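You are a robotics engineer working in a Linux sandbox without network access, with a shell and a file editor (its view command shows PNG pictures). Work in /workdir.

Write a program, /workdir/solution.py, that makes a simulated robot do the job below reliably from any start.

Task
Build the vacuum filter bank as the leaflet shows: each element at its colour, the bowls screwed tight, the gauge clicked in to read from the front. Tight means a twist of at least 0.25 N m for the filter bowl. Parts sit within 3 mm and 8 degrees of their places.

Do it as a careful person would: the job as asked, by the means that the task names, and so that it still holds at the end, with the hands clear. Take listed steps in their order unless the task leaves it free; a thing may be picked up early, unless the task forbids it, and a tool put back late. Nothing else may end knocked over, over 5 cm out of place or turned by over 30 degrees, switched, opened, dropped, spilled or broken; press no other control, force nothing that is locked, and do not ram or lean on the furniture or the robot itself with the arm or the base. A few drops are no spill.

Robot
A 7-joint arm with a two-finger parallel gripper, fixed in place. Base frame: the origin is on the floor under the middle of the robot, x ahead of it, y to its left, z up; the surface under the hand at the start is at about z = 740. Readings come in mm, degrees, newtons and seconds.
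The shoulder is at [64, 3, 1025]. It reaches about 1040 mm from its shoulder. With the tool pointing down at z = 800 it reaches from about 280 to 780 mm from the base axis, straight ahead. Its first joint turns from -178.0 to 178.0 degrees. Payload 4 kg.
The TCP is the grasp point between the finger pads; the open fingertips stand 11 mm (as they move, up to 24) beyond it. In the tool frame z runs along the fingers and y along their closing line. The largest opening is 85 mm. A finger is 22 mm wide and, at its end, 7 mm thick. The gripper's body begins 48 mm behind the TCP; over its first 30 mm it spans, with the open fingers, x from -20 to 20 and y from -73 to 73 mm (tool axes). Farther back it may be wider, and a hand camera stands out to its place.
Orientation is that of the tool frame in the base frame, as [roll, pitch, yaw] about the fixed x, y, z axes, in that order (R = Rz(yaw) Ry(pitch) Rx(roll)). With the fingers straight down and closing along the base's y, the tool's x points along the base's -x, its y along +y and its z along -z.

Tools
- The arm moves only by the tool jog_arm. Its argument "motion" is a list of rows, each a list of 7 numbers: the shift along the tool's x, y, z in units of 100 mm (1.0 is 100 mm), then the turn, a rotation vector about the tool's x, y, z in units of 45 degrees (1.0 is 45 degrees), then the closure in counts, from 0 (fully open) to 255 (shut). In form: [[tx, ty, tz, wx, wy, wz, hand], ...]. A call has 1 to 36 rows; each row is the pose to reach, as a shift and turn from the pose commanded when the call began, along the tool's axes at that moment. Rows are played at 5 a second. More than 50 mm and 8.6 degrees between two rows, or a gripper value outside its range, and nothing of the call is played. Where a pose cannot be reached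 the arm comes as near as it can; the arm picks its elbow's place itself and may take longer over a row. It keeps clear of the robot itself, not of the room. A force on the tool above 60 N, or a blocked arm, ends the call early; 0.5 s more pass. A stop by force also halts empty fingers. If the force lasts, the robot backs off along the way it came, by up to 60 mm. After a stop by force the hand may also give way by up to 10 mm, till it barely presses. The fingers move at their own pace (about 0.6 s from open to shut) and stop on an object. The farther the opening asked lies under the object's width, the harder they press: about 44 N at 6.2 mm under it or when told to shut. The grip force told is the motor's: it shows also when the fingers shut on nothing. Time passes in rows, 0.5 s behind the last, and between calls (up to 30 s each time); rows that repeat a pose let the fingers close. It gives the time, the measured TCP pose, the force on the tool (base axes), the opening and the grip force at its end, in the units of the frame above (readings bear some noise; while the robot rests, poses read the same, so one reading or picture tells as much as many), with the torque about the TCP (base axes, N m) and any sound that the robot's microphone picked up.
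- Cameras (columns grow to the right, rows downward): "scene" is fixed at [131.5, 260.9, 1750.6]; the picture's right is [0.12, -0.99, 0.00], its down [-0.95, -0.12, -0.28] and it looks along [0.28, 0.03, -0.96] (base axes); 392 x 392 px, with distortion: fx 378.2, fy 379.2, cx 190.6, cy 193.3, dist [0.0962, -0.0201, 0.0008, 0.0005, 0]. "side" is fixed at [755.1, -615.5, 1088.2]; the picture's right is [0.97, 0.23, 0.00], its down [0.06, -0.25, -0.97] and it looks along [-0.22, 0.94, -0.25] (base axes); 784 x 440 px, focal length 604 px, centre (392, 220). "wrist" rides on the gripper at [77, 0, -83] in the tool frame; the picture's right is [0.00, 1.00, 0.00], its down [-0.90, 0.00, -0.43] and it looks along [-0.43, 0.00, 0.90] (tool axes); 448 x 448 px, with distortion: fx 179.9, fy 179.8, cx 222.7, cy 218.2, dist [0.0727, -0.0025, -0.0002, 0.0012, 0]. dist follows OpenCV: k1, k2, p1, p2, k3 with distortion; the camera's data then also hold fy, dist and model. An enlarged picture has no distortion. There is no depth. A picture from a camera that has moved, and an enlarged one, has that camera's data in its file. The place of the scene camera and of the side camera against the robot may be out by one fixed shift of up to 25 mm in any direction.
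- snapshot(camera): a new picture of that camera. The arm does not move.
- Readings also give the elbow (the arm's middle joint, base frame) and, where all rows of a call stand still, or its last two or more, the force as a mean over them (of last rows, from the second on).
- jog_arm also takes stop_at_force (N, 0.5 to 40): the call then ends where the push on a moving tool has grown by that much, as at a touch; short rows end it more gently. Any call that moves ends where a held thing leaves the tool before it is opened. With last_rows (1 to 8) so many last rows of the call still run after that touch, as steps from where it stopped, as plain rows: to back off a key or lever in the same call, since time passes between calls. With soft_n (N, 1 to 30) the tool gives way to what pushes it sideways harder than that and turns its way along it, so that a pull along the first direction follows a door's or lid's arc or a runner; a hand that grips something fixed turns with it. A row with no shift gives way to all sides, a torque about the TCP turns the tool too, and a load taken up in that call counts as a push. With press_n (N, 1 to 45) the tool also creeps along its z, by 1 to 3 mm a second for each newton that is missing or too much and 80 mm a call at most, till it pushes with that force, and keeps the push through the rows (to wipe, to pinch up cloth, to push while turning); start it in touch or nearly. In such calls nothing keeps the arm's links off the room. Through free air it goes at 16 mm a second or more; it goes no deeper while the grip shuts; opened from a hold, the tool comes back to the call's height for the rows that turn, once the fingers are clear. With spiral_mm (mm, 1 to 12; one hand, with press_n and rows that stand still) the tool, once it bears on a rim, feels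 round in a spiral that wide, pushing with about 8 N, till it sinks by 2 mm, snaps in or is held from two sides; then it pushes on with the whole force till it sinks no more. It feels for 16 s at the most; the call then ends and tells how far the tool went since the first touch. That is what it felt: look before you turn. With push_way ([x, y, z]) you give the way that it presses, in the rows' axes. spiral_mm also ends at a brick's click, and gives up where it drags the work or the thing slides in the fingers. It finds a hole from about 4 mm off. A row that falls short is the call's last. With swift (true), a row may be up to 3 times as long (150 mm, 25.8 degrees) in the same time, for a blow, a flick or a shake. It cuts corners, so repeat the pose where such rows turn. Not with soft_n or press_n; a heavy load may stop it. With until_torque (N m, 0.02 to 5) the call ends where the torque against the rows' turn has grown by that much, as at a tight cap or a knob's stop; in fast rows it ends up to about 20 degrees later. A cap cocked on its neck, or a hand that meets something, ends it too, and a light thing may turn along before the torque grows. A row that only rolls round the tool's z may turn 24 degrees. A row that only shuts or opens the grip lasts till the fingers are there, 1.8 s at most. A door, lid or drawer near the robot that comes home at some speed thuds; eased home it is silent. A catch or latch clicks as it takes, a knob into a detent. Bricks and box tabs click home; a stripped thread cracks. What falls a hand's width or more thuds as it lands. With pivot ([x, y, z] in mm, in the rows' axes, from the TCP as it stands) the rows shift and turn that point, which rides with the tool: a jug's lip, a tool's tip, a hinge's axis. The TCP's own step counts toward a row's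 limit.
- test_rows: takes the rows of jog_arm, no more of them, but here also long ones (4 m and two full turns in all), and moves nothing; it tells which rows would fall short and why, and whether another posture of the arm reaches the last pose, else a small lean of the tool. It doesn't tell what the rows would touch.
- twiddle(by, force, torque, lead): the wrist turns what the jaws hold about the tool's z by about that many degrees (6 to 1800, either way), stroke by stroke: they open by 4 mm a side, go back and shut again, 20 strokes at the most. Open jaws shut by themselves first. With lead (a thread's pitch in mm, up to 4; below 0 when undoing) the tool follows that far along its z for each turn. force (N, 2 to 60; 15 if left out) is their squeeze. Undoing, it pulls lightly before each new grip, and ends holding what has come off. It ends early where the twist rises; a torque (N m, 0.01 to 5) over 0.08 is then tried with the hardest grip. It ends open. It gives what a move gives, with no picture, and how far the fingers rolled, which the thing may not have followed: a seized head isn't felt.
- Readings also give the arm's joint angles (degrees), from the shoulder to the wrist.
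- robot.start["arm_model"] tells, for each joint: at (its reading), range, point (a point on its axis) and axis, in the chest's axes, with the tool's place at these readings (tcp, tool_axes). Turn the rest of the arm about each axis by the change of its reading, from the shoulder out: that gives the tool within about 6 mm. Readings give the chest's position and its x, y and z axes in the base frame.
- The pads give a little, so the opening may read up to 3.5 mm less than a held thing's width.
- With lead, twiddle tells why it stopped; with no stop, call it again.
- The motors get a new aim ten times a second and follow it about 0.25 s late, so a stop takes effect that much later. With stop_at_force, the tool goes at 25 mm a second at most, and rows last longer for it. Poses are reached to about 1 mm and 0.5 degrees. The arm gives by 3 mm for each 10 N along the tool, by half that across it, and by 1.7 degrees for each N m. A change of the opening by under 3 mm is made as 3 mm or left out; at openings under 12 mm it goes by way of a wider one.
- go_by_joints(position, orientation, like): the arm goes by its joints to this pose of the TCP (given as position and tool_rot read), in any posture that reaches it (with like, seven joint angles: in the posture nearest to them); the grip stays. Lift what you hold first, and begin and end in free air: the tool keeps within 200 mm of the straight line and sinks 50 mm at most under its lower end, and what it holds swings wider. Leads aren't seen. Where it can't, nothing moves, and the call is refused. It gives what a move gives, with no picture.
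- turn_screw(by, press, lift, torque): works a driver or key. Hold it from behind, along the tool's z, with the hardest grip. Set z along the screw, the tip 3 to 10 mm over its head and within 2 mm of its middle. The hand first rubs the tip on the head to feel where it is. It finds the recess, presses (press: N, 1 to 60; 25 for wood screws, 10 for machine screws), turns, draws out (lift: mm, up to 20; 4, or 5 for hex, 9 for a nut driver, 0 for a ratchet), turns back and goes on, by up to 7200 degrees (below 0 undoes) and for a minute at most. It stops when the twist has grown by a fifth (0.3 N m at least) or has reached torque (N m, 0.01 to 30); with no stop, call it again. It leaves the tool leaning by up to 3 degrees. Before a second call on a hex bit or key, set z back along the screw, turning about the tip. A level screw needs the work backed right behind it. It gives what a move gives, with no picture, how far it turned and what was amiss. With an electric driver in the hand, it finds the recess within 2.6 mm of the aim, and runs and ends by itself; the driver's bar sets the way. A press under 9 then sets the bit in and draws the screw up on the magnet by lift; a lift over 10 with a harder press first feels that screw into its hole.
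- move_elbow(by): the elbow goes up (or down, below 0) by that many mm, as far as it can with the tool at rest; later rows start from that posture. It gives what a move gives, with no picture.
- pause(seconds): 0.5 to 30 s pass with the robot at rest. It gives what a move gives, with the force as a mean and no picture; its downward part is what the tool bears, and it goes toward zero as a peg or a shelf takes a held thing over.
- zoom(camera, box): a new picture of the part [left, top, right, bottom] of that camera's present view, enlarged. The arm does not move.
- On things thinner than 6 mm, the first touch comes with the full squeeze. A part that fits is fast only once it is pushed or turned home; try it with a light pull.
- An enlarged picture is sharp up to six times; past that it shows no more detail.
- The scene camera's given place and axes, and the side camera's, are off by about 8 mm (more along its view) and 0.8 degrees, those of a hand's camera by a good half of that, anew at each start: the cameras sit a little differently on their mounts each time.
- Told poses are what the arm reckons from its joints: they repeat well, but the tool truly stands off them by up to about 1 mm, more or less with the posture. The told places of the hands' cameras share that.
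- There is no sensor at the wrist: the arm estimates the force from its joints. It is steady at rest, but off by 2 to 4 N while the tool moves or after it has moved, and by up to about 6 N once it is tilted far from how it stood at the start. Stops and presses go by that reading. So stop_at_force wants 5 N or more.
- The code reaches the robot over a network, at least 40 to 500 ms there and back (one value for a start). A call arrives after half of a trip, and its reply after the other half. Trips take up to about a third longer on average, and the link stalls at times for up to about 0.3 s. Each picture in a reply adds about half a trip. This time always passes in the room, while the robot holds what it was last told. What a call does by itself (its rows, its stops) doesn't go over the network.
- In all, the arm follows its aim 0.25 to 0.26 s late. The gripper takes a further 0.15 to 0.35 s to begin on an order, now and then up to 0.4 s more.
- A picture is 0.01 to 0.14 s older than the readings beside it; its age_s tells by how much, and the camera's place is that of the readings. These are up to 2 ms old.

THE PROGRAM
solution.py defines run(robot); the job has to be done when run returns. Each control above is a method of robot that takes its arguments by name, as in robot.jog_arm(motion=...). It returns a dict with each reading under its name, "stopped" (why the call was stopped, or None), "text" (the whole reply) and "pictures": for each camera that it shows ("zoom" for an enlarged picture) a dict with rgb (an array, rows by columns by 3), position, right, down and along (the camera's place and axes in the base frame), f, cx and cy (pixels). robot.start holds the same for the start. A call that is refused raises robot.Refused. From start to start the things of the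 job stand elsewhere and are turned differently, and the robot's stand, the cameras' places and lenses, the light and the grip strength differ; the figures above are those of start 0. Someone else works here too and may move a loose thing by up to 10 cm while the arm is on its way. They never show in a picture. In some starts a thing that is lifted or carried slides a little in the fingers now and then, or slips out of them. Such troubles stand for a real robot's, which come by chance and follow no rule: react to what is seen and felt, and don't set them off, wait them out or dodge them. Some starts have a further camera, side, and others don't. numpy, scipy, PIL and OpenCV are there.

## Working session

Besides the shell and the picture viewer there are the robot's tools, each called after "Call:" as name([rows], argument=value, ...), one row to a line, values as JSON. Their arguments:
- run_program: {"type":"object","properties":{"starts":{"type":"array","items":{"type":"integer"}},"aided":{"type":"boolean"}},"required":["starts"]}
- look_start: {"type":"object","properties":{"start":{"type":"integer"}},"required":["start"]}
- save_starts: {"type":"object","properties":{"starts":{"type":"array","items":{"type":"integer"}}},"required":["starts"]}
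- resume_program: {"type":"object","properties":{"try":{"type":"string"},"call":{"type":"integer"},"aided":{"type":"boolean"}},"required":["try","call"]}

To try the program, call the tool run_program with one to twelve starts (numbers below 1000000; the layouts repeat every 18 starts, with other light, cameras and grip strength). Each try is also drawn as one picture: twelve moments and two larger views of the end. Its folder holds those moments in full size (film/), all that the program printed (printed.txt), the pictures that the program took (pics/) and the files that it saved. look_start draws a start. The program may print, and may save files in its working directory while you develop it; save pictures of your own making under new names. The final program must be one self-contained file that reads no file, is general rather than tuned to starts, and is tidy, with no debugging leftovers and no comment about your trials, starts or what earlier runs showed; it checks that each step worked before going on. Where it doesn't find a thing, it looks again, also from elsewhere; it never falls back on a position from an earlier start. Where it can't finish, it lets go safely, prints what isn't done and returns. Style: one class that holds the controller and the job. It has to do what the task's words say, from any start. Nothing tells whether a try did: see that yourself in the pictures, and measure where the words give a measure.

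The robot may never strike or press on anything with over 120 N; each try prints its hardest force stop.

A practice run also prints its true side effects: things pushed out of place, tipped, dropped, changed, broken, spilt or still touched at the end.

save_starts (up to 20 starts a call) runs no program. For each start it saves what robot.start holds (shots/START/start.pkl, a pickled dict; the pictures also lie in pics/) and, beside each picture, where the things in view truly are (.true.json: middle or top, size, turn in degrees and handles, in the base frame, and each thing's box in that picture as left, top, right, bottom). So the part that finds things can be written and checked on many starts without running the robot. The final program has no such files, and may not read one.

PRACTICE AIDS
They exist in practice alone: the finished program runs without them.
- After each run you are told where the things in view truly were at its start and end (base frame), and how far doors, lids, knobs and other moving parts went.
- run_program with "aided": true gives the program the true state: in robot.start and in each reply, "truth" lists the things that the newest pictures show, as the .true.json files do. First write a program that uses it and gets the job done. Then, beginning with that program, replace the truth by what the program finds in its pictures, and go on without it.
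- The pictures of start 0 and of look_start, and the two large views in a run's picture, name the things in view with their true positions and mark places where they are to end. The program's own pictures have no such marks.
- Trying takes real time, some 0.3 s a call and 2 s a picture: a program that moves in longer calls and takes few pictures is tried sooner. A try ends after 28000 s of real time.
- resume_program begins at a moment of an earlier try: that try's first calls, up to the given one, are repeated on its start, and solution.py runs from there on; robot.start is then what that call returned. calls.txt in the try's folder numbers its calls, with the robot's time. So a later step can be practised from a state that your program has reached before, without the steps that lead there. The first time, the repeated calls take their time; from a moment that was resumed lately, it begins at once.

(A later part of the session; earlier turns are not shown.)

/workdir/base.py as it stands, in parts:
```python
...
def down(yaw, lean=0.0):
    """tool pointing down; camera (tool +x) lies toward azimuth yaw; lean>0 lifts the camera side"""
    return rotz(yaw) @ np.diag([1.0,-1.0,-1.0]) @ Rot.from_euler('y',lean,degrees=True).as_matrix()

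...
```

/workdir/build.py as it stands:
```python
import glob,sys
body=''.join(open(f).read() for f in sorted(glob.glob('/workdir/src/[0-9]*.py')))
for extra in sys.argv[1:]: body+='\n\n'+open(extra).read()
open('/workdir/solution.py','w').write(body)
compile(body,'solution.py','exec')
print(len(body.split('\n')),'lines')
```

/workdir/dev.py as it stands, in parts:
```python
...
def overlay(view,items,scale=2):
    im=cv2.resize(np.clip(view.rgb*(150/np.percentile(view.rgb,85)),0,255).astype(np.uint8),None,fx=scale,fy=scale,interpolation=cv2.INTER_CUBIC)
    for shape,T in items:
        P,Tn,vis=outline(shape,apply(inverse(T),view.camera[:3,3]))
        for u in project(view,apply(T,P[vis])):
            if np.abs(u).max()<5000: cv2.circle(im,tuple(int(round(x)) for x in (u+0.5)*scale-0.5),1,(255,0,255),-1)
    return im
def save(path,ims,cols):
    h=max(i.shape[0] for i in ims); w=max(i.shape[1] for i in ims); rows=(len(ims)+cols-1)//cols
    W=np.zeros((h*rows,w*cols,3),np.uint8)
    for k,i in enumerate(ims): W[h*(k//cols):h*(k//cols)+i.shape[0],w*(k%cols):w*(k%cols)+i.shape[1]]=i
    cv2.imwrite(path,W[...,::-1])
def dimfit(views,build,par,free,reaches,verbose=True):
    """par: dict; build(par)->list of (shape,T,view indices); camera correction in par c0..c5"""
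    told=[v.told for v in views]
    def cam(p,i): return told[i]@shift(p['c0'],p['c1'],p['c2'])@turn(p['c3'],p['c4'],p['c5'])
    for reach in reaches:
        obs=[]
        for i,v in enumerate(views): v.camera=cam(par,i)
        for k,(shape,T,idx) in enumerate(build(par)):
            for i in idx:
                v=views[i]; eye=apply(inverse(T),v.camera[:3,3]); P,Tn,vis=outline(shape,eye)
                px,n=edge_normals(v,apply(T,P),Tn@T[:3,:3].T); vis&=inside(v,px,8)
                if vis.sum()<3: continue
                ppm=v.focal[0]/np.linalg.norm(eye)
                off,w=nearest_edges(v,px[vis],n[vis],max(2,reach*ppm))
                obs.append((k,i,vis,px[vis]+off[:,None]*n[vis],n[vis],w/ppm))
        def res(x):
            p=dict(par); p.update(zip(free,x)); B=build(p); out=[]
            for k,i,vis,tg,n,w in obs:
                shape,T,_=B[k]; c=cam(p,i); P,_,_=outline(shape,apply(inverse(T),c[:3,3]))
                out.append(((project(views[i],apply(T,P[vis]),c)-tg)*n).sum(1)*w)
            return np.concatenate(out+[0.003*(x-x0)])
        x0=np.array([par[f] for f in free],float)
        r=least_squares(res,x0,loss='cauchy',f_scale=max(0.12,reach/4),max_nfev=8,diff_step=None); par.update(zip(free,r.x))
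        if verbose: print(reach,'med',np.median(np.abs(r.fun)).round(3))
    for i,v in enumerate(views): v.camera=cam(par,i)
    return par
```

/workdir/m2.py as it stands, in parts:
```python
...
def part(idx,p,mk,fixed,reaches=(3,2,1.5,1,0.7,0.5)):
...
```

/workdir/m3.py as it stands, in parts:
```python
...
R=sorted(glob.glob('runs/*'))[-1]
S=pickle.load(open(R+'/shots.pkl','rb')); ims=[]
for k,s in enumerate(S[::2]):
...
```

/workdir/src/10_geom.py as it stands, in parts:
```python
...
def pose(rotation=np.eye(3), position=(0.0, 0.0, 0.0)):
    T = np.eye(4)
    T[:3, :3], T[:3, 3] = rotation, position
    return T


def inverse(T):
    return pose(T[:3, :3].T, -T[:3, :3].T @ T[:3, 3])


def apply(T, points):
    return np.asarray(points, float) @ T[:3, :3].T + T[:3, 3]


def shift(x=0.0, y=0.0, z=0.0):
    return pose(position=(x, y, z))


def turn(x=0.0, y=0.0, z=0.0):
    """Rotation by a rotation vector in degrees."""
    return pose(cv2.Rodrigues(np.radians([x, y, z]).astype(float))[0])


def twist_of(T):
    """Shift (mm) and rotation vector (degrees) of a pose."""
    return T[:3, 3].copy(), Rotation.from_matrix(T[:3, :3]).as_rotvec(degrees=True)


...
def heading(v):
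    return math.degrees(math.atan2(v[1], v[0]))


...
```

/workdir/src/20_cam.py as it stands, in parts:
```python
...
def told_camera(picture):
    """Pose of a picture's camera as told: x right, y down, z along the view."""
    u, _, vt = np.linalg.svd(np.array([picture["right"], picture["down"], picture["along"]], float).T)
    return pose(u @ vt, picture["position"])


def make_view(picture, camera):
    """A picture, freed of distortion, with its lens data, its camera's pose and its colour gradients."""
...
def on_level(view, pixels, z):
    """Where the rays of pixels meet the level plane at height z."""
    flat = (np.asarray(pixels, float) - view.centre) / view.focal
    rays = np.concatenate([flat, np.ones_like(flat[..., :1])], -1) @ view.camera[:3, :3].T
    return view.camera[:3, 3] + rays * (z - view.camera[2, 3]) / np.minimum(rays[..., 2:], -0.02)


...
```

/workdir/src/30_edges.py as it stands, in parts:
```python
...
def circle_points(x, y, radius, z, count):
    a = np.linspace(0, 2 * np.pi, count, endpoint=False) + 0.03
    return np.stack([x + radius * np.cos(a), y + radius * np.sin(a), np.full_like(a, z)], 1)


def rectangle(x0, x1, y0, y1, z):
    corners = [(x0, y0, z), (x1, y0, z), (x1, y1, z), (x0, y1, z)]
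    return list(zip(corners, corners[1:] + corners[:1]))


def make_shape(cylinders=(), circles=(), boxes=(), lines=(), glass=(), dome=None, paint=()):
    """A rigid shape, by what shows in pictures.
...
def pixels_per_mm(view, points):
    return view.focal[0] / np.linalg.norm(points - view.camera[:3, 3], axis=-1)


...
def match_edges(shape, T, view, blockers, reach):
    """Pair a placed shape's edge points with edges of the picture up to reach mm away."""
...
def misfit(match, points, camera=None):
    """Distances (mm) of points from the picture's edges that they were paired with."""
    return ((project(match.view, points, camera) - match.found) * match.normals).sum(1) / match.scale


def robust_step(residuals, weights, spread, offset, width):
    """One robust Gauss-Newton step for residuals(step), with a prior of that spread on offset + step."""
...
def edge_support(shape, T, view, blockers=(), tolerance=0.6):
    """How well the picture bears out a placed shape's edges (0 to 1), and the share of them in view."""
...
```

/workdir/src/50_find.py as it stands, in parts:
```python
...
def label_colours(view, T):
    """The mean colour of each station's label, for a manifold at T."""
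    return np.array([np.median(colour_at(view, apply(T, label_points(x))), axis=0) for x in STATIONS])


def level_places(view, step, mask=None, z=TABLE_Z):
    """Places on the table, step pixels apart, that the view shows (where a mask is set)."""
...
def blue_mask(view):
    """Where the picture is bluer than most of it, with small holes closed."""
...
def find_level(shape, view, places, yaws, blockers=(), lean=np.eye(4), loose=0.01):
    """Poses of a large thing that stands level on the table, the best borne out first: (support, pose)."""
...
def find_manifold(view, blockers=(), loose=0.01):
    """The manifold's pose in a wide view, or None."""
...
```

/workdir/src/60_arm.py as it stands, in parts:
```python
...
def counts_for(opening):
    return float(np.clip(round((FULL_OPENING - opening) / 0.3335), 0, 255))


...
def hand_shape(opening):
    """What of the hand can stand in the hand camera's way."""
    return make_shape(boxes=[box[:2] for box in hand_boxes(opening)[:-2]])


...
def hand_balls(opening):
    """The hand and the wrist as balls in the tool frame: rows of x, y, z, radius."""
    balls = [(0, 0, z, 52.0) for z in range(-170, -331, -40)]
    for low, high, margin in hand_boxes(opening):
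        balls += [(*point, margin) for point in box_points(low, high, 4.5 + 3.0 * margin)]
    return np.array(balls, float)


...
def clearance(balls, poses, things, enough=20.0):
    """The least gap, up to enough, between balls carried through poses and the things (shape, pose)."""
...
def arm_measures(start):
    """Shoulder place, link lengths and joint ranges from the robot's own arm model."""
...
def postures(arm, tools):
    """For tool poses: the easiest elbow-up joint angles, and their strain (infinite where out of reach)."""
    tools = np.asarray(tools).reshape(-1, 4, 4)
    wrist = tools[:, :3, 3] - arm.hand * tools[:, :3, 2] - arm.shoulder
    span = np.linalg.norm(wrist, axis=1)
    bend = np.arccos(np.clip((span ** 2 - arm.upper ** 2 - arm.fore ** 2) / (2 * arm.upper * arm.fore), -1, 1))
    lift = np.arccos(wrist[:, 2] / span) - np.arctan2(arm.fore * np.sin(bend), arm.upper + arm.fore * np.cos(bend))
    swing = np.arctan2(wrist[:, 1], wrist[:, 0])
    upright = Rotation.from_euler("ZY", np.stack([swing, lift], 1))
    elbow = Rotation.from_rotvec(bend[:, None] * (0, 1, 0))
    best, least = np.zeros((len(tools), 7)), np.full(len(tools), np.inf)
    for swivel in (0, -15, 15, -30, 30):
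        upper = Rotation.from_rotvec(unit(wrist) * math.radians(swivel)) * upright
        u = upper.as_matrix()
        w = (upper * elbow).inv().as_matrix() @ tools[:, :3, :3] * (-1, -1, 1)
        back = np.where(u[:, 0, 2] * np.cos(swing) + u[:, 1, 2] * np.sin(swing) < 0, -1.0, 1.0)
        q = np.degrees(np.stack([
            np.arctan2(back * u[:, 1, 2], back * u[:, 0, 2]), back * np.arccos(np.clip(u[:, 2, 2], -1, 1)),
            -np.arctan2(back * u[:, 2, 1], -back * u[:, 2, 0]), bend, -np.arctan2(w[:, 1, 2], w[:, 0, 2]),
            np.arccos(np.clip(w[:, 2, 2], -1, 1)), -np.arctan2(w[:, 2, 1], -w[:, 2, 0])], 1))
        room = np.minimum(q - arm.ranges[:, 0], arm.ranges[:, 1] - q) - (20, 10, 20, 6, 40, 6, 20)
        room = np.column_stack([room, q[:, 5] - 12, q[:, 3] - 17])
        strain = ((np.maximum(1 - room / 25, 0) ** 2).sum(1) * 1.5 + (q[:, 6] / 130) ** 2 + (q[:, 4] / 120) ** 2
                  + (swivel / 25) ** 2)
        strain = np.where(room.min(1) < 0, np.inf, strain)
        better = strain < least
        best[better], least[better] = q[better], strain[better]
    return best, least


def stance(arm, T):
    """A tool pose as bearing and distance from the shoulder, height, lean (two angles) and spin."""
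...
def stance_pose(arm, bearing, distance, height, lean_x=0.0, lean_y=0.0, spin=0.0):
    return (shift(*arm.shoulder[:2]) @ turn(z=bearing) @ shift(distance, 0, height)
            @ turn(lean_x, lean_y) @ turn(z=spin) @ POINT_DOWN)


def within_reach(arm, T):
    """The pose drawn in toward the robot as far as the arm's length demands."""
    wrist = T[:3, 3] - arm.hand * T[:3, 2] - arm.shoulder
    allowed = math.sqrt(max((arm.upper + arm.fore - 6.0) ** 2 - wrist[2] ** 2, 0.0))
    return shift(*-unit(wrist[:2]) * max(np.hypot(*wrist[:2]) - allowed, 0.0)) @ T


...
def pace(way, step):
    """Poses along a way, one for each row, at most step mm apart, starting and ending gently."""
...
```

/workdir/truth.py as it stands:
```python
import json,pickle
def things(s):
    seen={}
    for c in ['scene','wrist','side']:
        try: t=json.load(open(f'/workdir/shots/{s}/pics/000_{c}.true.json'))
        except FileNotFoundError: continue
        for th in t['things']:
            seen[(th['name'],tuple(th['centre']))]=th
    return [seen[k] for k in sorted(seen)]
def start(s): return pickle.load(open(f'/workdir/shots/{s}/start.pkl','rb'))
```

```bash
cd /workdir; cat > src/45_parts.py <<'E'


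def make_kind(name, shape, width, holds, rests, either_way=False):
    """A kind of part.

    holds: where the jaws may take it, as a stretch of its axis.  rests: the tilts it can come to rest in.
    either_way: its two ends are alike.
    """
    return Record(name=name, shape=shape, width=width, height=shape.bounds[1, 2], holds=holds, rests=rests,
                  either_way=either_way, middle=np.array([0.0, 0.0, shape.bounds[1, 2] / 2]),
                  balls=np.concatenate([circle_points(0, 0, r, z, 16) for _, _, r, bottom, top in (*shape.cylinders, *shape.glass)
                                        for z in np.linspace(bottom, top, 2 + int((top - bottom) / 10))]))


def hollow(outer, inner, height):
    return make_shape(cylinders=[(0, 0, outer, 0, height)],
                      circles=[(0, 0, r, z) for r in (outer, inner) for z in (0, height)])


RING = make_kind("seal ring", hollow(26.0, 20.8, 5.0), 52.0, (0, 5), (0,), either_way=True)
TUBE = make_kind("core tube", hollow(8.0, 5.2, 50.0), 16.0, (0, 50), (0, 90), either_way=True)
ELEMENT = make_kind("filter element", hollow(16.45, 8.7, 42.0), 32.9, (0, 42), (0, 90), either_way=True)
BOWL = make_kind("filter bowl", make_shape(
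    cylinders=[(0, 0, 25.8, 0, 12.1)], glass=[(0, 0, 24.5, 12.1, 60), (0, 0, 22, 60, 69)], dome=(15.5, 60, 9),
    circles=[(0, 0, r, z) for r in (25.8, 21.0) for z in (0, 12.1)]), 49.0, (13, 60), (0, 91, 180))
GAUGE = make_kind("vacuum gauge", make_shape(
    cylinders=[(0, 0, 20, 17.5, 34), (0, 0, 18, 34, 35), (0, 0, 7, 11, 17.5), (0, 0, 4.9, 0, 11)],
    circles=[(0, 0, 18, 35), (0, 0, 20, 34), (0, 0, 20, 17.5), (0, 0, 4.9, 0)]), 40.0, (17.5, 34), (0, 50, 90, 180))
KINDS = (RING, TUBE, ELEMENT, BOWL, GAUGE)


def resting(kind, tilt):
    """A part's pose at that tilt, with its middle over the origin and its lowest point at height nil."""
    T = turn(y=tilt) @ shift(*-kind.middle)
    return shift(z=-apply(T, kind.balls)[:, 2].min()) @ T
E
cat >> src/50_find.py <<'E'


def calibrate(views, poses, T, blockers):
    """Fit the hand camera's true seat and the manifold's pose T to views of it from several sides.

    poses: the manifold's pose as each view alone shows it.  Gives the seat, in the told camera's frame, and T.
    """
    spread, state = (8, 8, 12, 1, 1, 1, 20, 20, 2, 0.05, 0.05, 5), np.zeros(12)

    def unpack(v):
        return shift(*v[:3]) @ turn(*v[3:6]), shift(*v[6:9]) @ T @ turn(*v[9:])

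    for reach in (1.5, 1.2, 1.0, 0.7):
        matches = [match_edges(MANIFOLD, at, view, blockers(view), reach) for view, at in zip(views, poses)]
        local = [apply(inverse(at), match.points) for match, at in zip(matches, poses)]

        def residuals(step):
            seat, placed = unpack(state + step)
            return np.concatenate([misfit(match, apply(placed, points), match.view.told @ seat)
                                   for match, points in zip(matches, local)])

        for width in (4.0, 1.0, 0.4):
            state = state + robust_step(residuals, np.concatenate([m.weights for m in matches]), spread, state, width)
        seat, placed = unpack(state)
        poses = [placed] * len(views)
        for view in views:
            view.camera = view.told @ seat
    return seat, placed
E
cat > src/70_job.py <<'E'


# ---------------------------------------------------------------- the job

TABLE = make_shape(boxes=[((-1500, -1500, -60), (1500, 1500, 0))])
COLUMN = make_shape(cylinders=[(0, 0, 150, -1100, -200), (0, 0, 80, -200, 150)])
CARRY_Z = TABLE_Z + 125.0
SAFE_Z = TABLE_Z + 380.0


class FilterBankBuilder:
    """Drives the arm and builds the filter bank.  A step that fails raises RuntimeError and is tried anew."""

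    def __init__(self, robot):
        self.robot = robot
        self.arm = arm_measures(robot.start)
        self.note(robot.start)
        self.aim = self.tool
        self.opening = FULL_OPENING
        self.lens = robot.start["pictures"]["wrist"]
        self.told_mount = inverse(self.tool) @ told_camera(self.lens)
        self.camera_seat = np.eye(4)
        self.manifold = None
        self.furniture = [(TABLE, shift(z=TABLE_Z)), (COLUMN, shift(*self.arm.shoulder))]
        self.boards = []
        self.parts = []
        self.held = None

    # ------------------------------------------------------------ moving

    def note(self, reply):
        """Take in the readings of a reply; gives why its call was stopped, or None."""
        self.reply = reply
        self.tool = pose(Rotation.from_euler("xyz", reply["tool_rot"], degrees=True).as_matrix(), reply["position"])
        self.width = reply["gripper_width"]
        return reply["stopped"]

    def play(self, poses, **options):
        """Take the tool through poses, a row for each; gives why it stopped short, or None."""
        while poses:
            twists = [twist_of(inverse(self.aim) @ T) for T in poses[:36]]
            rows = [[*(move / 100), *(rotation / 45), counts_for(self.opening)] for move, rotation
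                    in itertools.takewhile(lambda twist: np.linalg.norm(twist[1]) < 165, twists)]
            stop = self.note(self.robot.jog_arm(motion=np.array(rows).tolist(), **options))
            self.aim, poses = poses[len(rows) - 1], poses[len(rows):]
            if not stop and "out of reach" in self.reply["text"]:
                stop = "out of reach"
            if stop:
                self.aim = self.tool
                return stop
        return None

    def move(self, *way, step=30.0):
        """A free move along a way that ends at rest."""
        stop = self.play(pace([self.aim, *way], step) + [way[-1]] * 2)
        if stop:
            raise RuntimeError(f"a move ended early ({stop})")

    def feel(self, target, force=8.0, step=4.0):
        """Move slowly toward a pose; tells whether something was touched on the way."""
        return bool(self.play(pace([self.aim, target], step) + [target], stop_at_force=force))

    def set_jaws(self, opening):
        self.opening = min(opening, FULL_OPENING)
        return self.play([self.aim] * 2)

    def things(self, but=None):
        """All that the hand has to keep off, as shapes and poses."""
        loose = [(part.kind.shape, part.pose) for part in self.parts if part not in (but, self.held)]
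        return self.furniture + self.boards + loose + ([] if self.manifold is None else [(MANIFOLD, self.manifold)])

    def bulk(self):
        """The hand and what it holds, as balls in the tool frame."""
        balls = hand_balls(round(self.width))
        if self.held:
            points = apply(self.held.in_hand, self.held.kind.balls)
            balls = np.concatenate([balls, np.column_stack([points, np.zeros(len(points))])])
        return balls

    def route(self, target):
        """A clear way to a pose: up to the carrying height, round the robot's axis and down."""
        balls, start, end = self.bulk(), stance(self.arm, self.aim), stance(self.arm, target)
        count = 2 + int(np.abs((end - start) / (3, 30, 30, 8, 8, 8)).max())

        def raised(T, floor):
            return shift(z=max(0.0, floor - (apply(T, balls[:, :3])[:, 2] - balls[:, 3]).min())) @ T

        for floor, inward in ((CARRY_Z, 0), (CARRY_Z, 80), (CARRY_Z, 160), (CARRY_Z + 70, 80), (CARRY_Z + 160, 0)):
            way = []
            for f in np.linspace(0, 1, count + inward // 20):
                at = start + f * (end - start)
                at[1] = max(at[1] - inward * math.sin(math.pi * f) ** 0.5, min(at[1], 380.0))
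                way.append(within_reach(self.arm, raised(stance_pose(self.arm, *at), floor)))
            ends = min(clearance(balls, [T], self.things()) for T in (way[0], way[-1]))
            if clearance(balls, way, self.things()) >= np.clip(ends - 1.0, 2.0, 15.0):
                return way + [target]
        raise RuntimeError("no clear way")

    def travel(self, target):
        self.move(*self.route(target), step=30.0 if self.held else 42.0)

    def unfold(self):
        """Rise, and bring the arm into its easiest posture with the hand camera on the far side."""
        self.move(shift(z=max(SAFE_Z - self.tool[2, 3], 1.0)) @ self.aim)
        bearing = float(np.clip(stance(self.arm, self.tool)[0], -30, 30))
        target = stance_pose(self.arm, bearing, 400.0, SAFE_Z)
        self.note(self.robot.go_by_joints(position=target[:3, 3].tolist(), orientation=[180.0, 0.0, bearing],
                                          like=postures(self.arm, target)[0][0].tolist()))
        self.aim = self.tool

    # ------------------------------------------------------------ looking

    def view_of(self, picture):
        view = make_view(picture, told_camera(picture) @ self.camera_seat)
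        view.told = told_camera(picture)
        view.tool = view.told @ inverse(self.told_mount)
        view.hand = (hand_shape(self.width), view.tool)
        return view

    def snapshot(self):
        return self.view_of(self.robot.snapshot(camera="wrist")["pictures"]["wrist"])

    def zoom(self, point, size):
        """An enlarged view of the hand camera, size mm wide at the point."""
        x, y, depth = apply(inverse(self.tool @ self.told_mount @ self.camera_seat), point)
        flat, limit = np.array([x, y]) / depth, min(np.shape(self.lens["rgb"])[:2])
        middle = (self.lens["cx"], self.lens["cy"]) + self.lens["f"] * flat * (1 + self.lens["dist"][0] * flat @ flat)
        side = int(np.clip(self.lens["f"] * size / depth, limit / 6, limit))
        left, top = (int(v) for v in np.clip(middle - side / 2, 0, limit - side))
        return self.view_of(self.robot.zoom(camera="wrist", box=[left, top, left + side, top + side])["pictures"]["zoom"])

    def look(self, point, size, distance, lean=(0.0, 0.0), spin=0.0):
        """Bring the camera over a point, as near to the given lean and spin as is easy, and take a view."""
        camera = shift(0, 0, -distance) @ shift(*-(self.told_mount @ self.camera_seat)[:3, 3])
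        frame = shift(*point) @ turn(z=heading(point - self.arm.shoulder))
        changes = np.array(list(itertools.product((0, -15, 15), (0, -12, -24, -36, 12), (0, -30, 30, -60, 60, -90, 90))))
        options = [frame @ turn(*(lean + change[:2])) @ turn(z=spin + change[2]) @ POINT_DOWN @ camera
                   for change in changes]
        costs = postures(self.arm, options)[1] + np.abs(changes) @ (1 / 8, 1 / 8, 1 / 25)
        for k in np.argsort(costs)[:np.isfinite(costs).sum()]:
            if clearance(self.bulk(), [options[k]], self.things()) >= 18.0:
                self.travel(options[k])
                return self.zoom(point, size)
        raise RuntimeError("no place to look from")
E
cat > src/75_scene.py <<'E'

    # ------------------------------------------------------------ the fixed things

    def find_fixtures(self):
        """Find the manifold, the boards and the leaflet, and calibrate the hand camera on the manifold."""
        first = stance(self.arm, self.tool)[0]
        for bearing, distance in itertools.chain(
                [(first, 400.0)], itertools.product((-30, 10, 50, -70, 90), (400.0, 520.0))):
            self.move(stance_pose(self.arm, bearing, distance, SAFE_Z), step=42.0)
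            view = self.snapshot()
            guess = find_manifold(view, [view.hand], loose=15.0)
            if guess is None:
                continue
            self.move(stance_pose(self.arm, heading(guess[:3, 3] - self.arm.shoulder),
                                  min(np.hypot(*(guess[:3, 3] - self.arm.shoulder)[:2]), 520.0) - 60.0, SAFE_Z), step=42.0)
            overview = [self.snapshot(), self.zoom(guess[:3, 3], 460.0)]
            self.manifold = find_manifold(overview[1], [overview[1].hand], loose=15.0)
            if self.manifold is not None:
                break
        else:
            raise RuntimeError("the manifold is not to be seen")
        self.calibrate_camera()
        return overview

    def calibrate_camera(self):
        views, poses = [], []
        for lean, spin in (((0, 0), 0), ((0, -32), 0), ((0, -10), 90), ((30, 0), 80), ((-30, 0), -80), ((0, -10), -90)):
            view = self.look(apply(self.manifold, (0, 0, BAR_TOP)), 290.0, 240.0, np.array(lean, float), spin)
            T = fit(MANIFOLD, self.manifold, [view], (10, 10, 12, 1, 1, 2), (8, 6, 4, 3, 2, 1.5, 1), lambda v: [v.hand])
            if edge_support(MANIFOLD, T, view, [view.hand])[0] < 0.55:
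                T = find_manifold(view, [view.hand], loose=15.0)
            if T is not None:
                views.append(view)
                poses.append(T)
        if len(views) < 4:
            raise RuntimeError("the manifold is not seen well enough")
        level = shift(*self.manifold[:2, 3], TABLE_Z) @ turn(z=heading(self.manifold[:3, 0]))
        self.camera_seat, self.manifold = calibrate(views, poses, level, lambda v: [v.hand])
        return views, poses
E
cat > exp2.py <<'E'
import pickle
def P(T): return np.round(T[:3,3],2).tolist(), np.round(twist_of(T)[1],2).tolist()
class Dev(FilterBankBuilder):
    shots=[]
    def view_of(self,pic):
        v=super().view_of(pic); self.shots.append(dict(pic=pic,width=self.width,tag=self.tag)); return v
    def calibrate_camera(self):
        self.tag='cal'
        views,poses=super().calibrate_camera()
        print('seat',P(self.camera_seat),'manifold',P(self.manifold))
        for v in views:
            T=fit(MANIFOLD,self.manifold,[v],(3,3,3,.01,.01,1),(1,.7,.7),lambda v:[v.hand])
            print('  ',np.round(edge_support(MANIFOLD,self.manifold,v,[v.hand]),2),P(inverse(self.manifold)@T))
def run(robot):
    d=Dev(robot); d.tag='find'; d.shots=[]
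    d.unfold(); d.find_fixtures()
    d.furniture.append((make_shape(boxes=[((-320,190,0),(320,450,270))]),d.manifold))
    d.tag='survey'
    for x,y in ((-330,0),(0,-20),(330,0),(-480,-60),(-300,200)):
        try: d.look(apply(d.manifold,(x,y,0)),420.,360.)
        except RuntimeError as e: print(x,y,e)
    print('t',d.reply['time'],d.reply['joint angles'])
    pickle.dump(dict(shots=d.shots,seat=d.camera_seat,manifold=d.manifold,told_mount=d.told_mount),open('shots.pkl','wb'))
E
python3 build.py exp2.py
```

```text
864 lines
```

Call:
run_program(starts=[0,2])

```text
start 0: the program ran to its end; ended at 75 s after 29 calls; force stops 0; side effects: none; picture: runs/009_start0/film.png
truly, at the start (base frame, mm): filter manifold middle [506.0, 237.0, 770.0], turned -49.0 degrees; seal ring middle [161.0, 450.0, 760.0], turned 135.0 degrees; core tube middle [108.0, 366.0, 765.0], turned -77.0 degrees; white filter element middle [408.0, 395.0, 769.0], turned -43.0 degrees; seal ring middle [221.0, 390.0, 760.0], turned 135.0 degrees; core tube middle [292.0, 401.0, 773.0], turned -47.0 degrees; yellow filter element middle [251.0, 578.0, 769.0], turned 135.0 degrees; seal ring middle [281.0, 330.0, 760.0], turned 135.0 degrees; core tube middle [419.0, 134.0, 765.0], turned -105.0 degrees; green filter element middle [324.0, 494.0, 769.0], turned 135.0 degrees; filter bowl middle [684.0, 98.0, 782.0], turned 135.0 degrees; filter bowl middle [734.0, 31.0, 773.0], turned 38.0 degrees; filter bowl middle [810.0, -43.0, 773.0], turned -131.0 degrees; vacuum gauge middle [670.0, -37.0, 768.0], turned -45.0 degrees; parts board middle [706.0, -1.0, 751.0], turned -45.0 degrees
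truly, at the end (base frame, mm): filter manifold middle [506.0, 237.0, 770.0], turned -49.0 degrees; seal ring middle [161.0, 450.0, 760.0], turned 135.0 degrees; core tube middle [108.0, 366.0, 765.0], turned -77.0 degrees; white filter element middle [408.0, 395.0, 769.0], turned -43.0 degrees; seal ring middle [221.0, 390.0, 760.0], turned 135.0 degrees; core tube middle [292.0, 401.0, 773.0], turned -47.0 degrees; yellow filter element middle [251.0, 578.0, 769.0], turned 135.0 degrees; seal ring middle [281.0, 330.0, 760.0], turned 135.0 degrees; core tube middle [419.0, 134.0, 765.0], turned -105.0 degrees; green filter element middle [324.0, 494.0, 769.0], turned 135.0 degrees; filter bowl middle [684.0, 98.0, 782.0], turned 135.0 degrees; filter bowl middle [734.0, 31.0, 773.0], turned 38.0 degrees; filter bowl middle [810.0, -43.0, 773.0], turned -131.0 degrees; vacuum gauge middle [670.0, -37.0, 768.0], turned -45.0 degrees; parts board middle [267.0, 437.0, 750.0], turned -45.0 degrees; leaflet middle [705.0, 443.0, 873.0], turned -50.0 degrees
seat ([-3.49, 0.76, -6.47], [0.15, -0.1, -0.63]) manifold ([506.82, 236.07, 739.71], [0.08, -0.01, -48.45])
   [0.77 1.  ] ([0.24, -0.09, 0.09], [0.0, -0.0, -0.02])
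   [0.78 1.  ] ([-0.03, 0.06, -0.15], [-0.0, 0.0, 0.01])
   [0.8 0.8] ([-0.07, 0.16, -0.15], [-0.0, -0.0, -0.0])
   [0.8 1. ] ([0.01, -0.14, 0.16], [0.0, -0.0, -0.01])
   [0.75 0.99] ([0.09, 0.12, -0.1], [0.0, 0.0, 0.01])
   [0.79 0.9 ] ([-0.06, -0.06, 0.19], [0.0, -0.0, -0.01])
t 74.4 [52.1, 50.6, -12.8, 35.3, 9.8, 94.7, -3.3]

start 2: the program ran to its end; ended at 71 s after 29 calls; force stops 0; side effects: none; picture: runs/009_start2/film.png
truly, at the start (base frame, mm): filter manifold middle [373.0, 312.0, 770.0], turned -51.0 degrees; seal ring middle [54.0, 556.0, 760.0], turned 135.0 degrees; core tube middle [37.0, 503.0, 773.0], turned 36.0 degrees; white filter element middle [257.0, 548.0, 769.0], turned 78.0 degrees; seal ring middle [115.0, 496.0, 760.0], turned 135.0 degrees; core tube middle [146.0, 561.0, 773.0], turned -121.0 degrees; yellow filter element middle [134.0, 678.0, 769.0], turned 144.0 degrees; seal ring middle [175.0, 436.0, 760.0], turned 135.0 degrees; core tube middle [248.0, 298.0, 765.0], turned 51.0 degrees; green filter element middle [218.0, 600.0, 769.0], turned 135.0 degrees; filter bowl middle [590.0, 211.0, 782.0], turned 132.0 degrees; filter bowl middle [641.0, 140.0, 773.0], turned -85.0 degrees; filter bowl middle [703.0, 84.0, 782.0], turned 132.0 degrees; vacuum gauge middle [582.0, 103.0, 762.0], turned -4.0 degrees; parts board middle [161.0, 543.0, 750.0], turned -45.0 degrees
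truly, at the end (base frame, mm): filter manifold middle [373.0, 312.0, 770.0], turned -51.0 degrees; seal ring middle [54.0, 556.0, 760.0], turned 135.0 degrees; core tube middle [37.0, 503.0, 773.0], turned 36.0 degrees; white filter element middle [257.0, 548.0, 769.0], turned 78.0 degrees; seal ring middle [115.0, 496.0, 760.0], turned 135.0 degrees; core tube middle [146.0, 561.0, 773.0], turned -121.0 degrees; yellow filter element middle [134.0, 678.0, 769.0], turned 144.0 degrees; seal ring middle [175.0, 436.0, 760.0], turned 135.0 degrees; core tube middle [248.0, 298.0, 765.0], turned 51.0 degrees; green filter element middle [218.0, 600.0, 769.0], turned 135.0 degrees; filter bowl middle [590.0, 211.0, 782.0], turned 132.0 degrees; filter bowl middle [641.0, 140.0, 773.0], turned -85.0 degrees; filter bowl middle [703.0, 84.0, 782.0], turned 132.0 degrees; vacuum gauge middle [582.0, 103.0, 762.0], turned -4.0 degrees; parts board middle [161.0, 543.0, 750.0], turned -45.0 degrees; leaflet middle [652.0, 525.0, 873.0], turned -60.0 degrees
seat ([-0.8, -0.36, 10.1], [-0.36, 0.2, 0.77]) manifold ([373.09, 311.32, 739.56], [0.09, 0.02, -51.82])
   [0.75 1.  ] ([-0.03, -0.11, 0.07], [0.0, -0.0, 0.01])
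   [0.75 0.97] ([-0.16, 0.24, 0.05], [-0.0, -0.0, 0.01])
   [0.74 0.78] ([0.23, -0.17, -0.08], [0.0, 0.0, -0.02])
   [0.72 1.  ] ([0.05, 0.29, 0.27], [-0.0, -0.0, -0.0])
   [0.74 1.  ] ([0.12, -0.11, -0.53], [0.0, -0.0, 0.01])
   [0.75 0.89] ([0.16, -0.02, -0.12], [-0.0, -0.0, 0.02])
t 70.5 [70.6, 32.5, 6.6, 70.7, -4.2, 64.9, 3.2]
```

```bash
cd /workdir; cat > t2.py <<'E'
exec(open('dev.py').read())
def load(R):
    D=pickle.load(open(R+'/shots.pkl','rb')); V=[]
    for s in D['shots']:
        v=make_view(s['pic'],told_camera(s['pic'])@D['seat']); v.told=told_camera(s['pic']); v.tag=s['tag']; v.tool=v.told@inverse(D['told_mount']); v.hand=(hand_shape(s['width']),v.tool); V.append(v)
    return D,V
E
python3 - <<'E'
exec(open('t2.py').read())
ims=[]
for R in ('runs/009_start0','runs/009_start2'):
    D,V=load(R)
    ims+=[overlay(v,[],1) for v in [V[1]]+[v for v in V if v.tag=='survey'][:3]]
save('v/a.png',ims,4)
E
```

```text
(no output)
```

View /workdir/v/a.png

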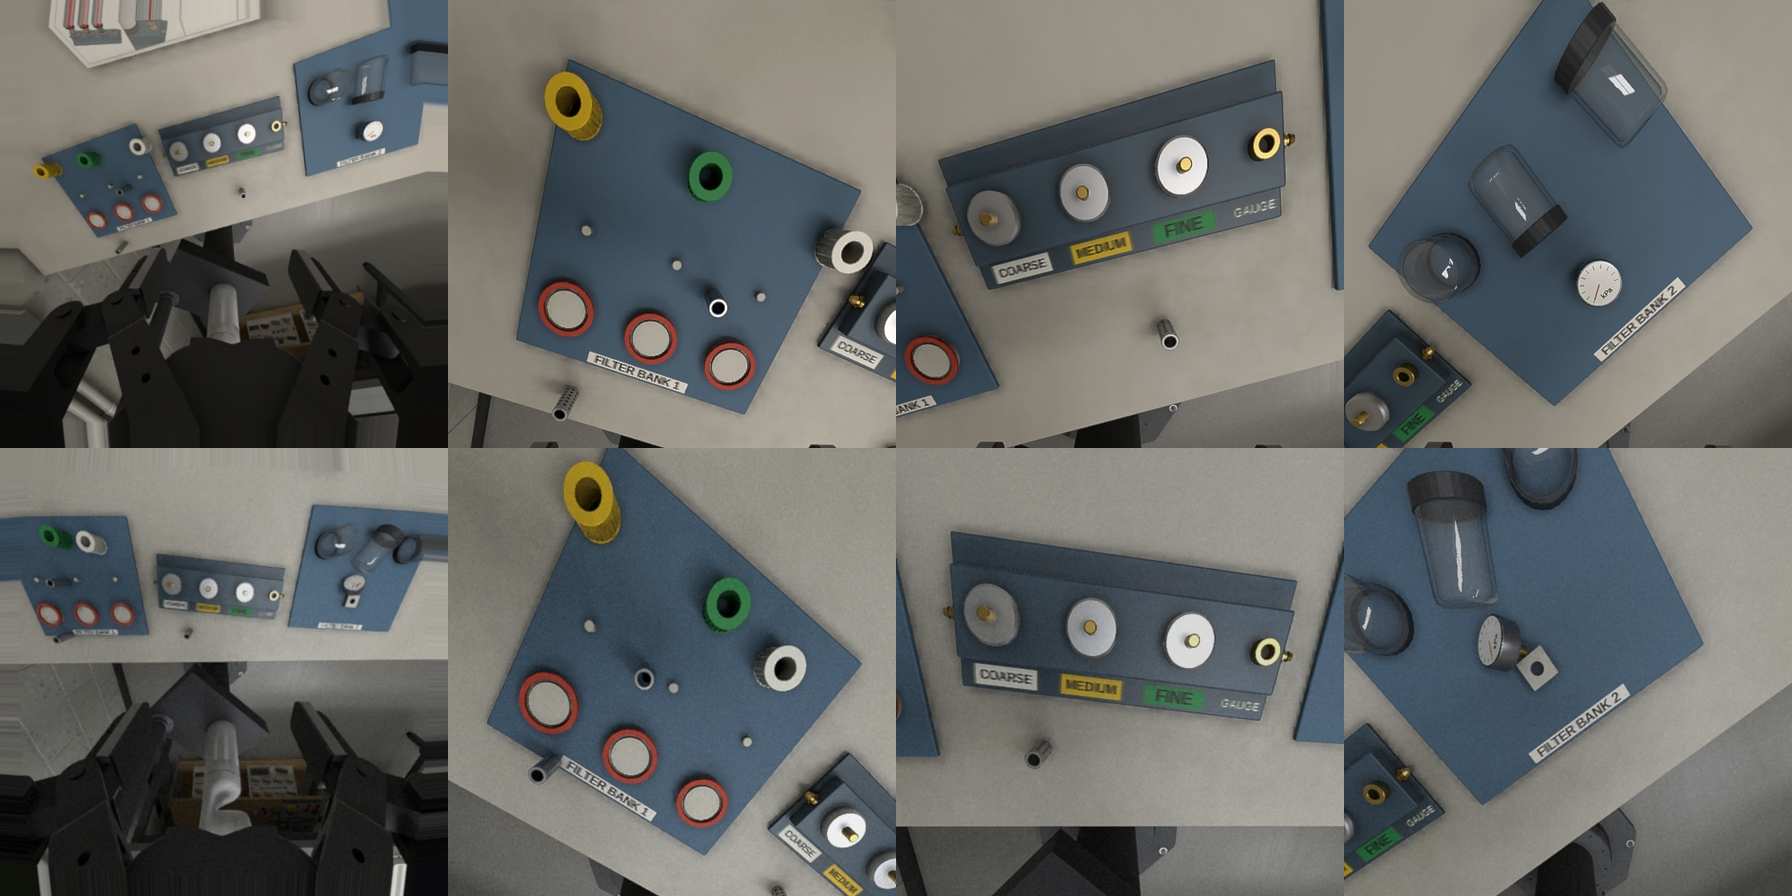

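```bash
cd /workdir; cat > t3.py <<'E'
exec(open('t2.py').read())
import truth,time
def find_board(shape,view,yaw):
    places=level_places(view,int(8*pixels_per_mm(view,on_level(view,view.centre,TABLE_Z))),blue_mask(view))
    return find_level(shape,view,places,np.arange(-30,31,3)+yaw,[view.hand])
ims=[]
for R in ('runs/009_start0','runs/009_start2'):
    D,V=load(R); S=[v for v in V if v.tag=='survey']; M=D['manifold']
    for v in S[:3]:
        for b in (0,1):
            t=time.time(); r=find_board(BOARDS[b],v,heading(M[:3,0])); print(b,[round(x[0],2) for x in r],r[0][1][:3,3].round(1),round(heading(r[0][1][:3,0]),1),round(time.time()-t,1))
            if r[0][0]>0.45: ims.append(overlay(v,[(BOARDS[b],r[0][1])],1))
save('v/a.png',ims,4)
E
python3 t3.py
```

```text
0 [0.79, 0.52, 0.49, 0.26, 0.2, 0.18] [267.2 436.9 740. ] -44.8 0.8
1 [0.76, 0.47, 0.46, 0.45, 0.39, 0.37] [267.1 436.9 740. ] -44.8 0.3
0 [0.38, 0.31, 0.28, 0.28, 0.27, 0.24] [328.2 374.6 740. ] -46.7 0.7
1 [0.5, 0.47, 0.34, 0.27, 0.27, 0.21] [517.9 314.4 740. ] -46.1 0.2
0 [0.38, 0.28, 0.27, 0.26, 0.24, 0.22] [705.2  -1.4 740. ] -44.8 0.6
1 [0.76, 0.47, 0.46, 0.41, 0.38, 0.36] [705.2  -1.4 740. ] -44.8 0.2
0 [0.78, 0.54, 0.49, 0.32, 0.28, 0.28] [159.9 542.9 740. ] -45.5 0.5
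1 [0.73, 0.48, 0.45, 0.4, 0.39, 0.39] [159.8 542.9 740. ] -45.5 0.2
0 [0.27, 0.27, 0.25, 0.21, 0.21, 0.21] [341.8 440.3 740. ] -42.1 0.4
1 [0.41, 0.34, np.float64(0.31), 0.31, 0.29, 0.26] [383.3 391.8 740. ] -45.9 0.1
0 [0.32, 0.31, 0.24, 0.24, 0.22, 0.19] [605.7 110.8 740. ] -48.9 0.5
1 [0.68, 0.47, 0.39, 0.38, 0.36, 0.34] [605.4 111.2 740. ] -48.8 0.2
```

View /workdir/v/a.png

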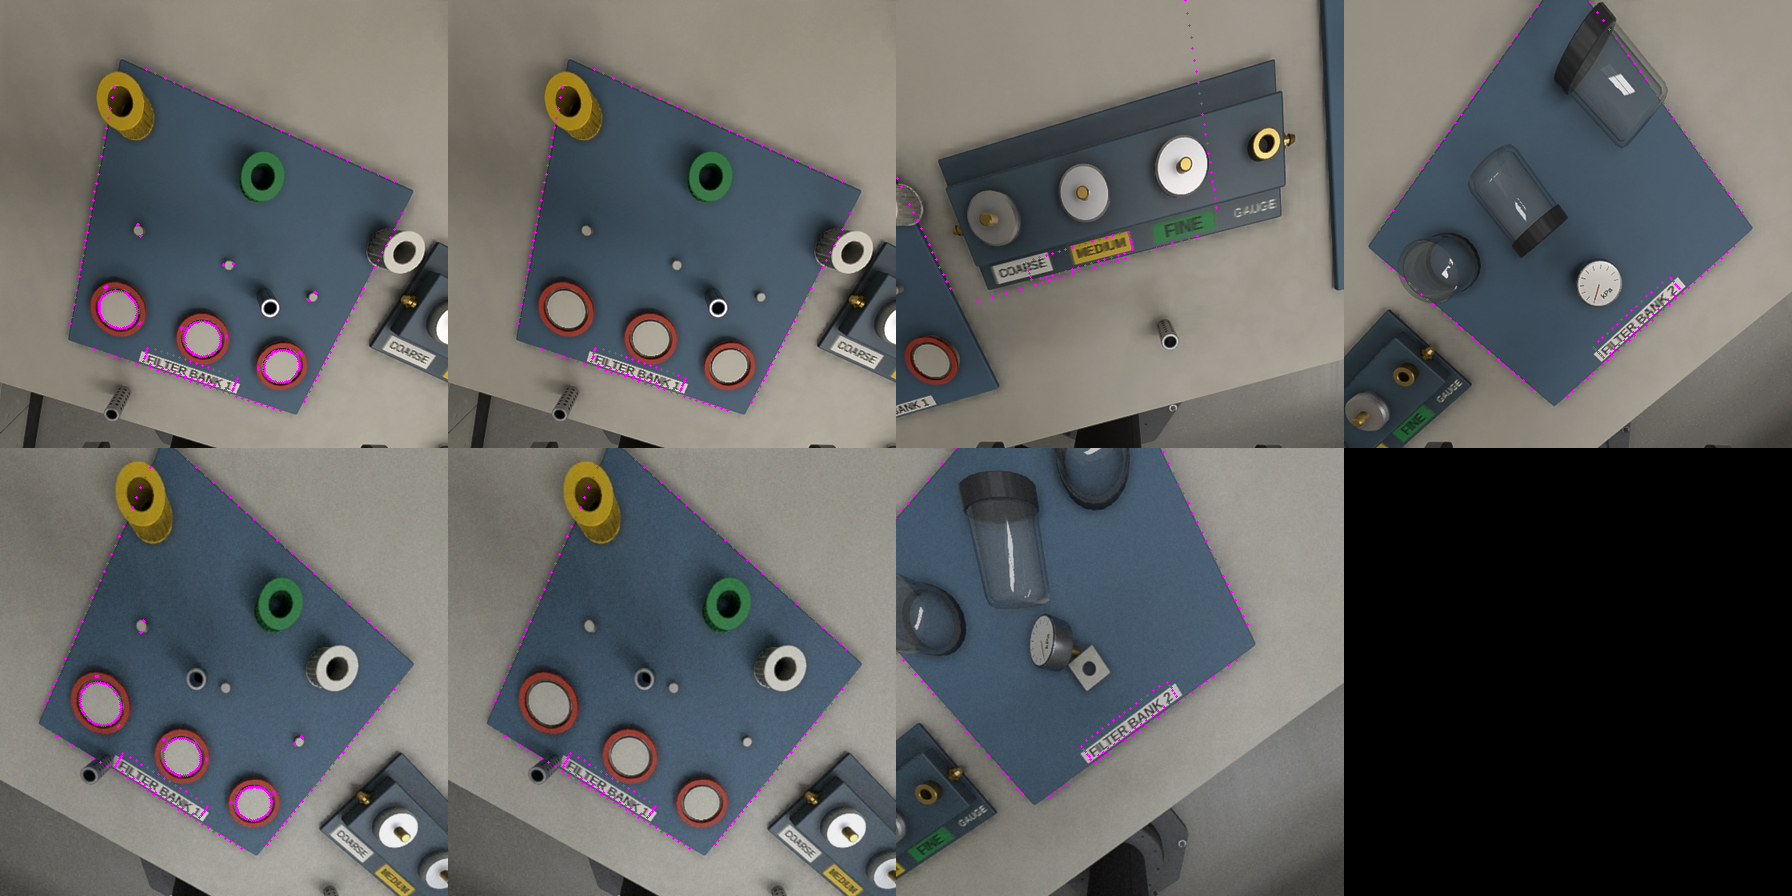

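```bash
cd /workdir; cat > t4.py <<'E'
exec(open('t2.py').read())
Z={f'c{i}':0 for i in range(6)}
D,V=load('runs/009_start2'); S=[v for v in V if v.tag=='survey']
for v in S: v.told=v.camera
b=lambda p:[(make_shape(boxes=[BOARD_SLAB],circles=[(p['bx'],p['by'],p['hr'],22)],lines=rectangle(-p['w'],p['w'],-p['d'],p['d'],7.3)+rectangle(-p['lx'],p['lx'],p['y0'],p['y1'],8.1)+rectangle(p['bx']-p['s'],p['bx']+p['s'],p['by']-p['s'],p['by']+p['s'],22)),shift(p['x'],p['y'],739.6)@turn(z=p['yaw']),[2])]
p=dict(x=605.4,y=111.2,yaw=-48.8,w=130,d=120,lx=55,y0=-116,y1=-101,bx=0,by=-50,s=13,hr=5.5,**Z)
p=dimfit(S,b,p,[k for k in p if k not in Z and k not in 'wd'],[4,3,2,1.5,1],False); print({k:round(float(v),2) for k,v in p.items()})
ims=[overlay(S[2],[b(p)[0][:2]],2)]
b=lambda p:[(make_shape(boxes=[BOARD_SLAB],circles=[(x*p['sx'],p['sy'],p['sr'],21) for x in (-1,0,1)]+[(x*p['px'],p['py'],p['pr'],p['pz']) for x in (-1,0,1)],lines=rectangle(-p['w'],p['w'],-p['d'],p['d'],7.3)+rectangle(-p['lx'],p['lx'],p['y0'],p['y1'],8.1)),shift(p['x'],p['y'],739.6)@turn(z=p['yaw']),[0,3,4])]
p=dict(x=159.9,y=542.9,yaw=-45.5,w=130,d=120,lx=55,y0=-116,y1=-101,sx=85,sy=-66,sr=18,px=85,py=8,pr=4.6,pz=18,**Z)
p=dimfit(S,b,p,[k for k in p if k not in Z],[4,3,2,1.5,1],False); print({k:round(float(v),2) for k,v in p.items()})
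ims+=[overlay(S[4],[b(p)[0][:2]],2)]
save('v/a.png',ims,2)
E
python3 t4.py
```

```text
Traceback (most recent call last):
  File "/workdir/t4.py", line 7, in <module>
    p=dimfit(S,b,p,[k for k in p if k not in Z and k not in 'wd'],[4,3,2,1.5,1],False); print({k:round(float(v),2) for k,v in p.items()})
  File "<string>", line 39, in dimfit
  File "<string>", line 36, in res
IndexError: boolean index did not match indexed array along axis 0; size of axis is 256 but size of corresponding boolean axis is 208
```

View /workdir/v/a.png

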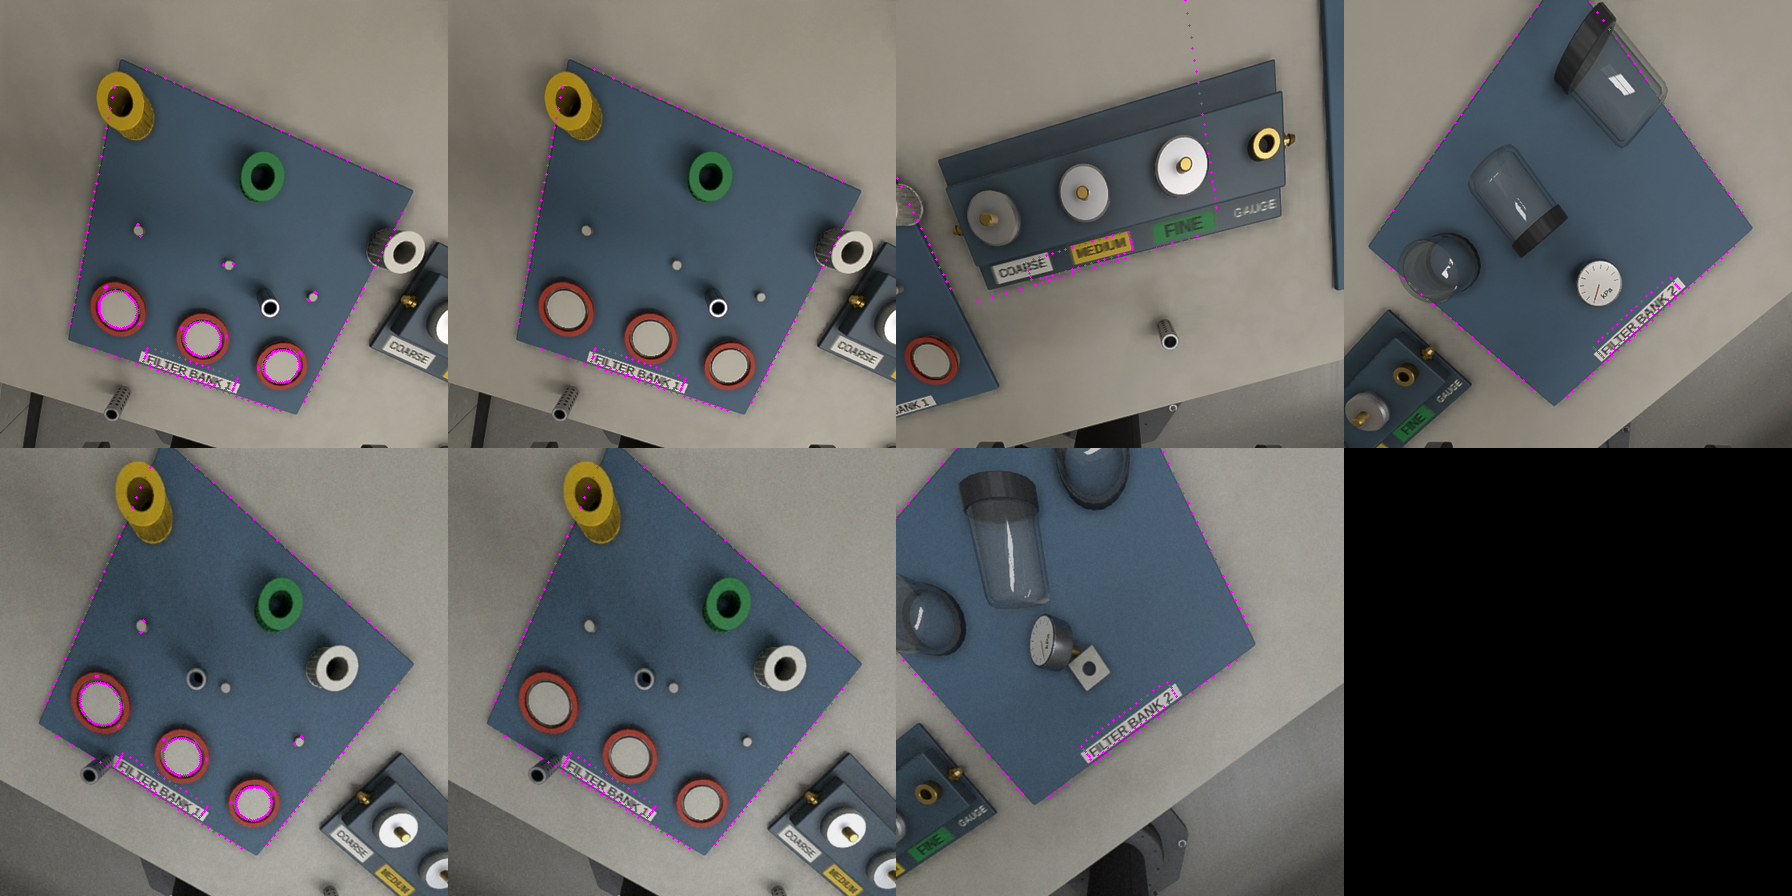

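```bash
cd /workdir; sed -i "s/k not in 'wd'\],\[4,3,2,1.5,1\]/k not in ('w','d','s')],[3,2,1.5,1]/; s/lx=55,y0=-116,y1=-101/lx=55,y0=-117,y1=-103/g" t4.py; python3 t4.py
```

```text
Traceback (most recent call last):
  File "/workdir/t4.py", line 7, in <module>
    p=dimfit(S,b,p,[k for k in p if k not in Z and k not in ('w','d','s')],[3,2,1.5,1],False); print({k:round(float(v),2) for k,v in p.items()})
  File "<string>", line 39, in dimfit
  File "<string>", line 36, in res
IndexError: boolean index did not match indexed array along axis 0; size of axis is 256 but size of corresponding boolean axis is 208
```

```bash
cd /workdir; sed -i "s/r=least_squares(res,x0,loss='cauchy',f_scale=max(0.12,reach\/4),max_nfev=8,diff_step=None); par.update(zip(free,r.x))/r=least_squares(lambda d:res(x0+d),0*x0,loss='cauchy',f_scale=max(0.12,reach\/4),max_nfev=8); par.update(zip(free,x0+np.clip(r.x,-reach,reach)))/" dev.py; sed -i "s/k not in ('w','d','s')/k not in ('w','d')/" t4.py; python3 t4.py 2>&1 | tail -3
```

```text
{'x': 605.73, 'y': 111.5, 'yaw': -48.84, 'w': 130.0, 'd': 120.0, 'lx': 55.21, 'y0': -117.27, 'y1': -104.54, 'bx': 0.32, 'by': -50.02, 's': 13.06, 'hr': 5.45, 'c0': 0.0, 'c1': 0.0, 'c2': 0.0, 'c3': 0.0, 'c4': 0.0, 'c5': 0.0}
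{'x': 160.19, 'y': 543.08, 'yaw': -45.6, 'w': 129.41, 'd': 119.65, 'lx': 55.18, 'y0': -117.37, 'y1': -106.43, 'sx': 84.99, 'sy': -66.4, 'sr': 18.16, 'px': 85.13, 'py': 7.71, 'pr': 3.92, 'pz': 16.73, 'c0': 0.0, 'c1': 0.0, 'c2': 0.0, 'c3': 0.0, 'c4': 0.0, 'c5': 0.0}
```

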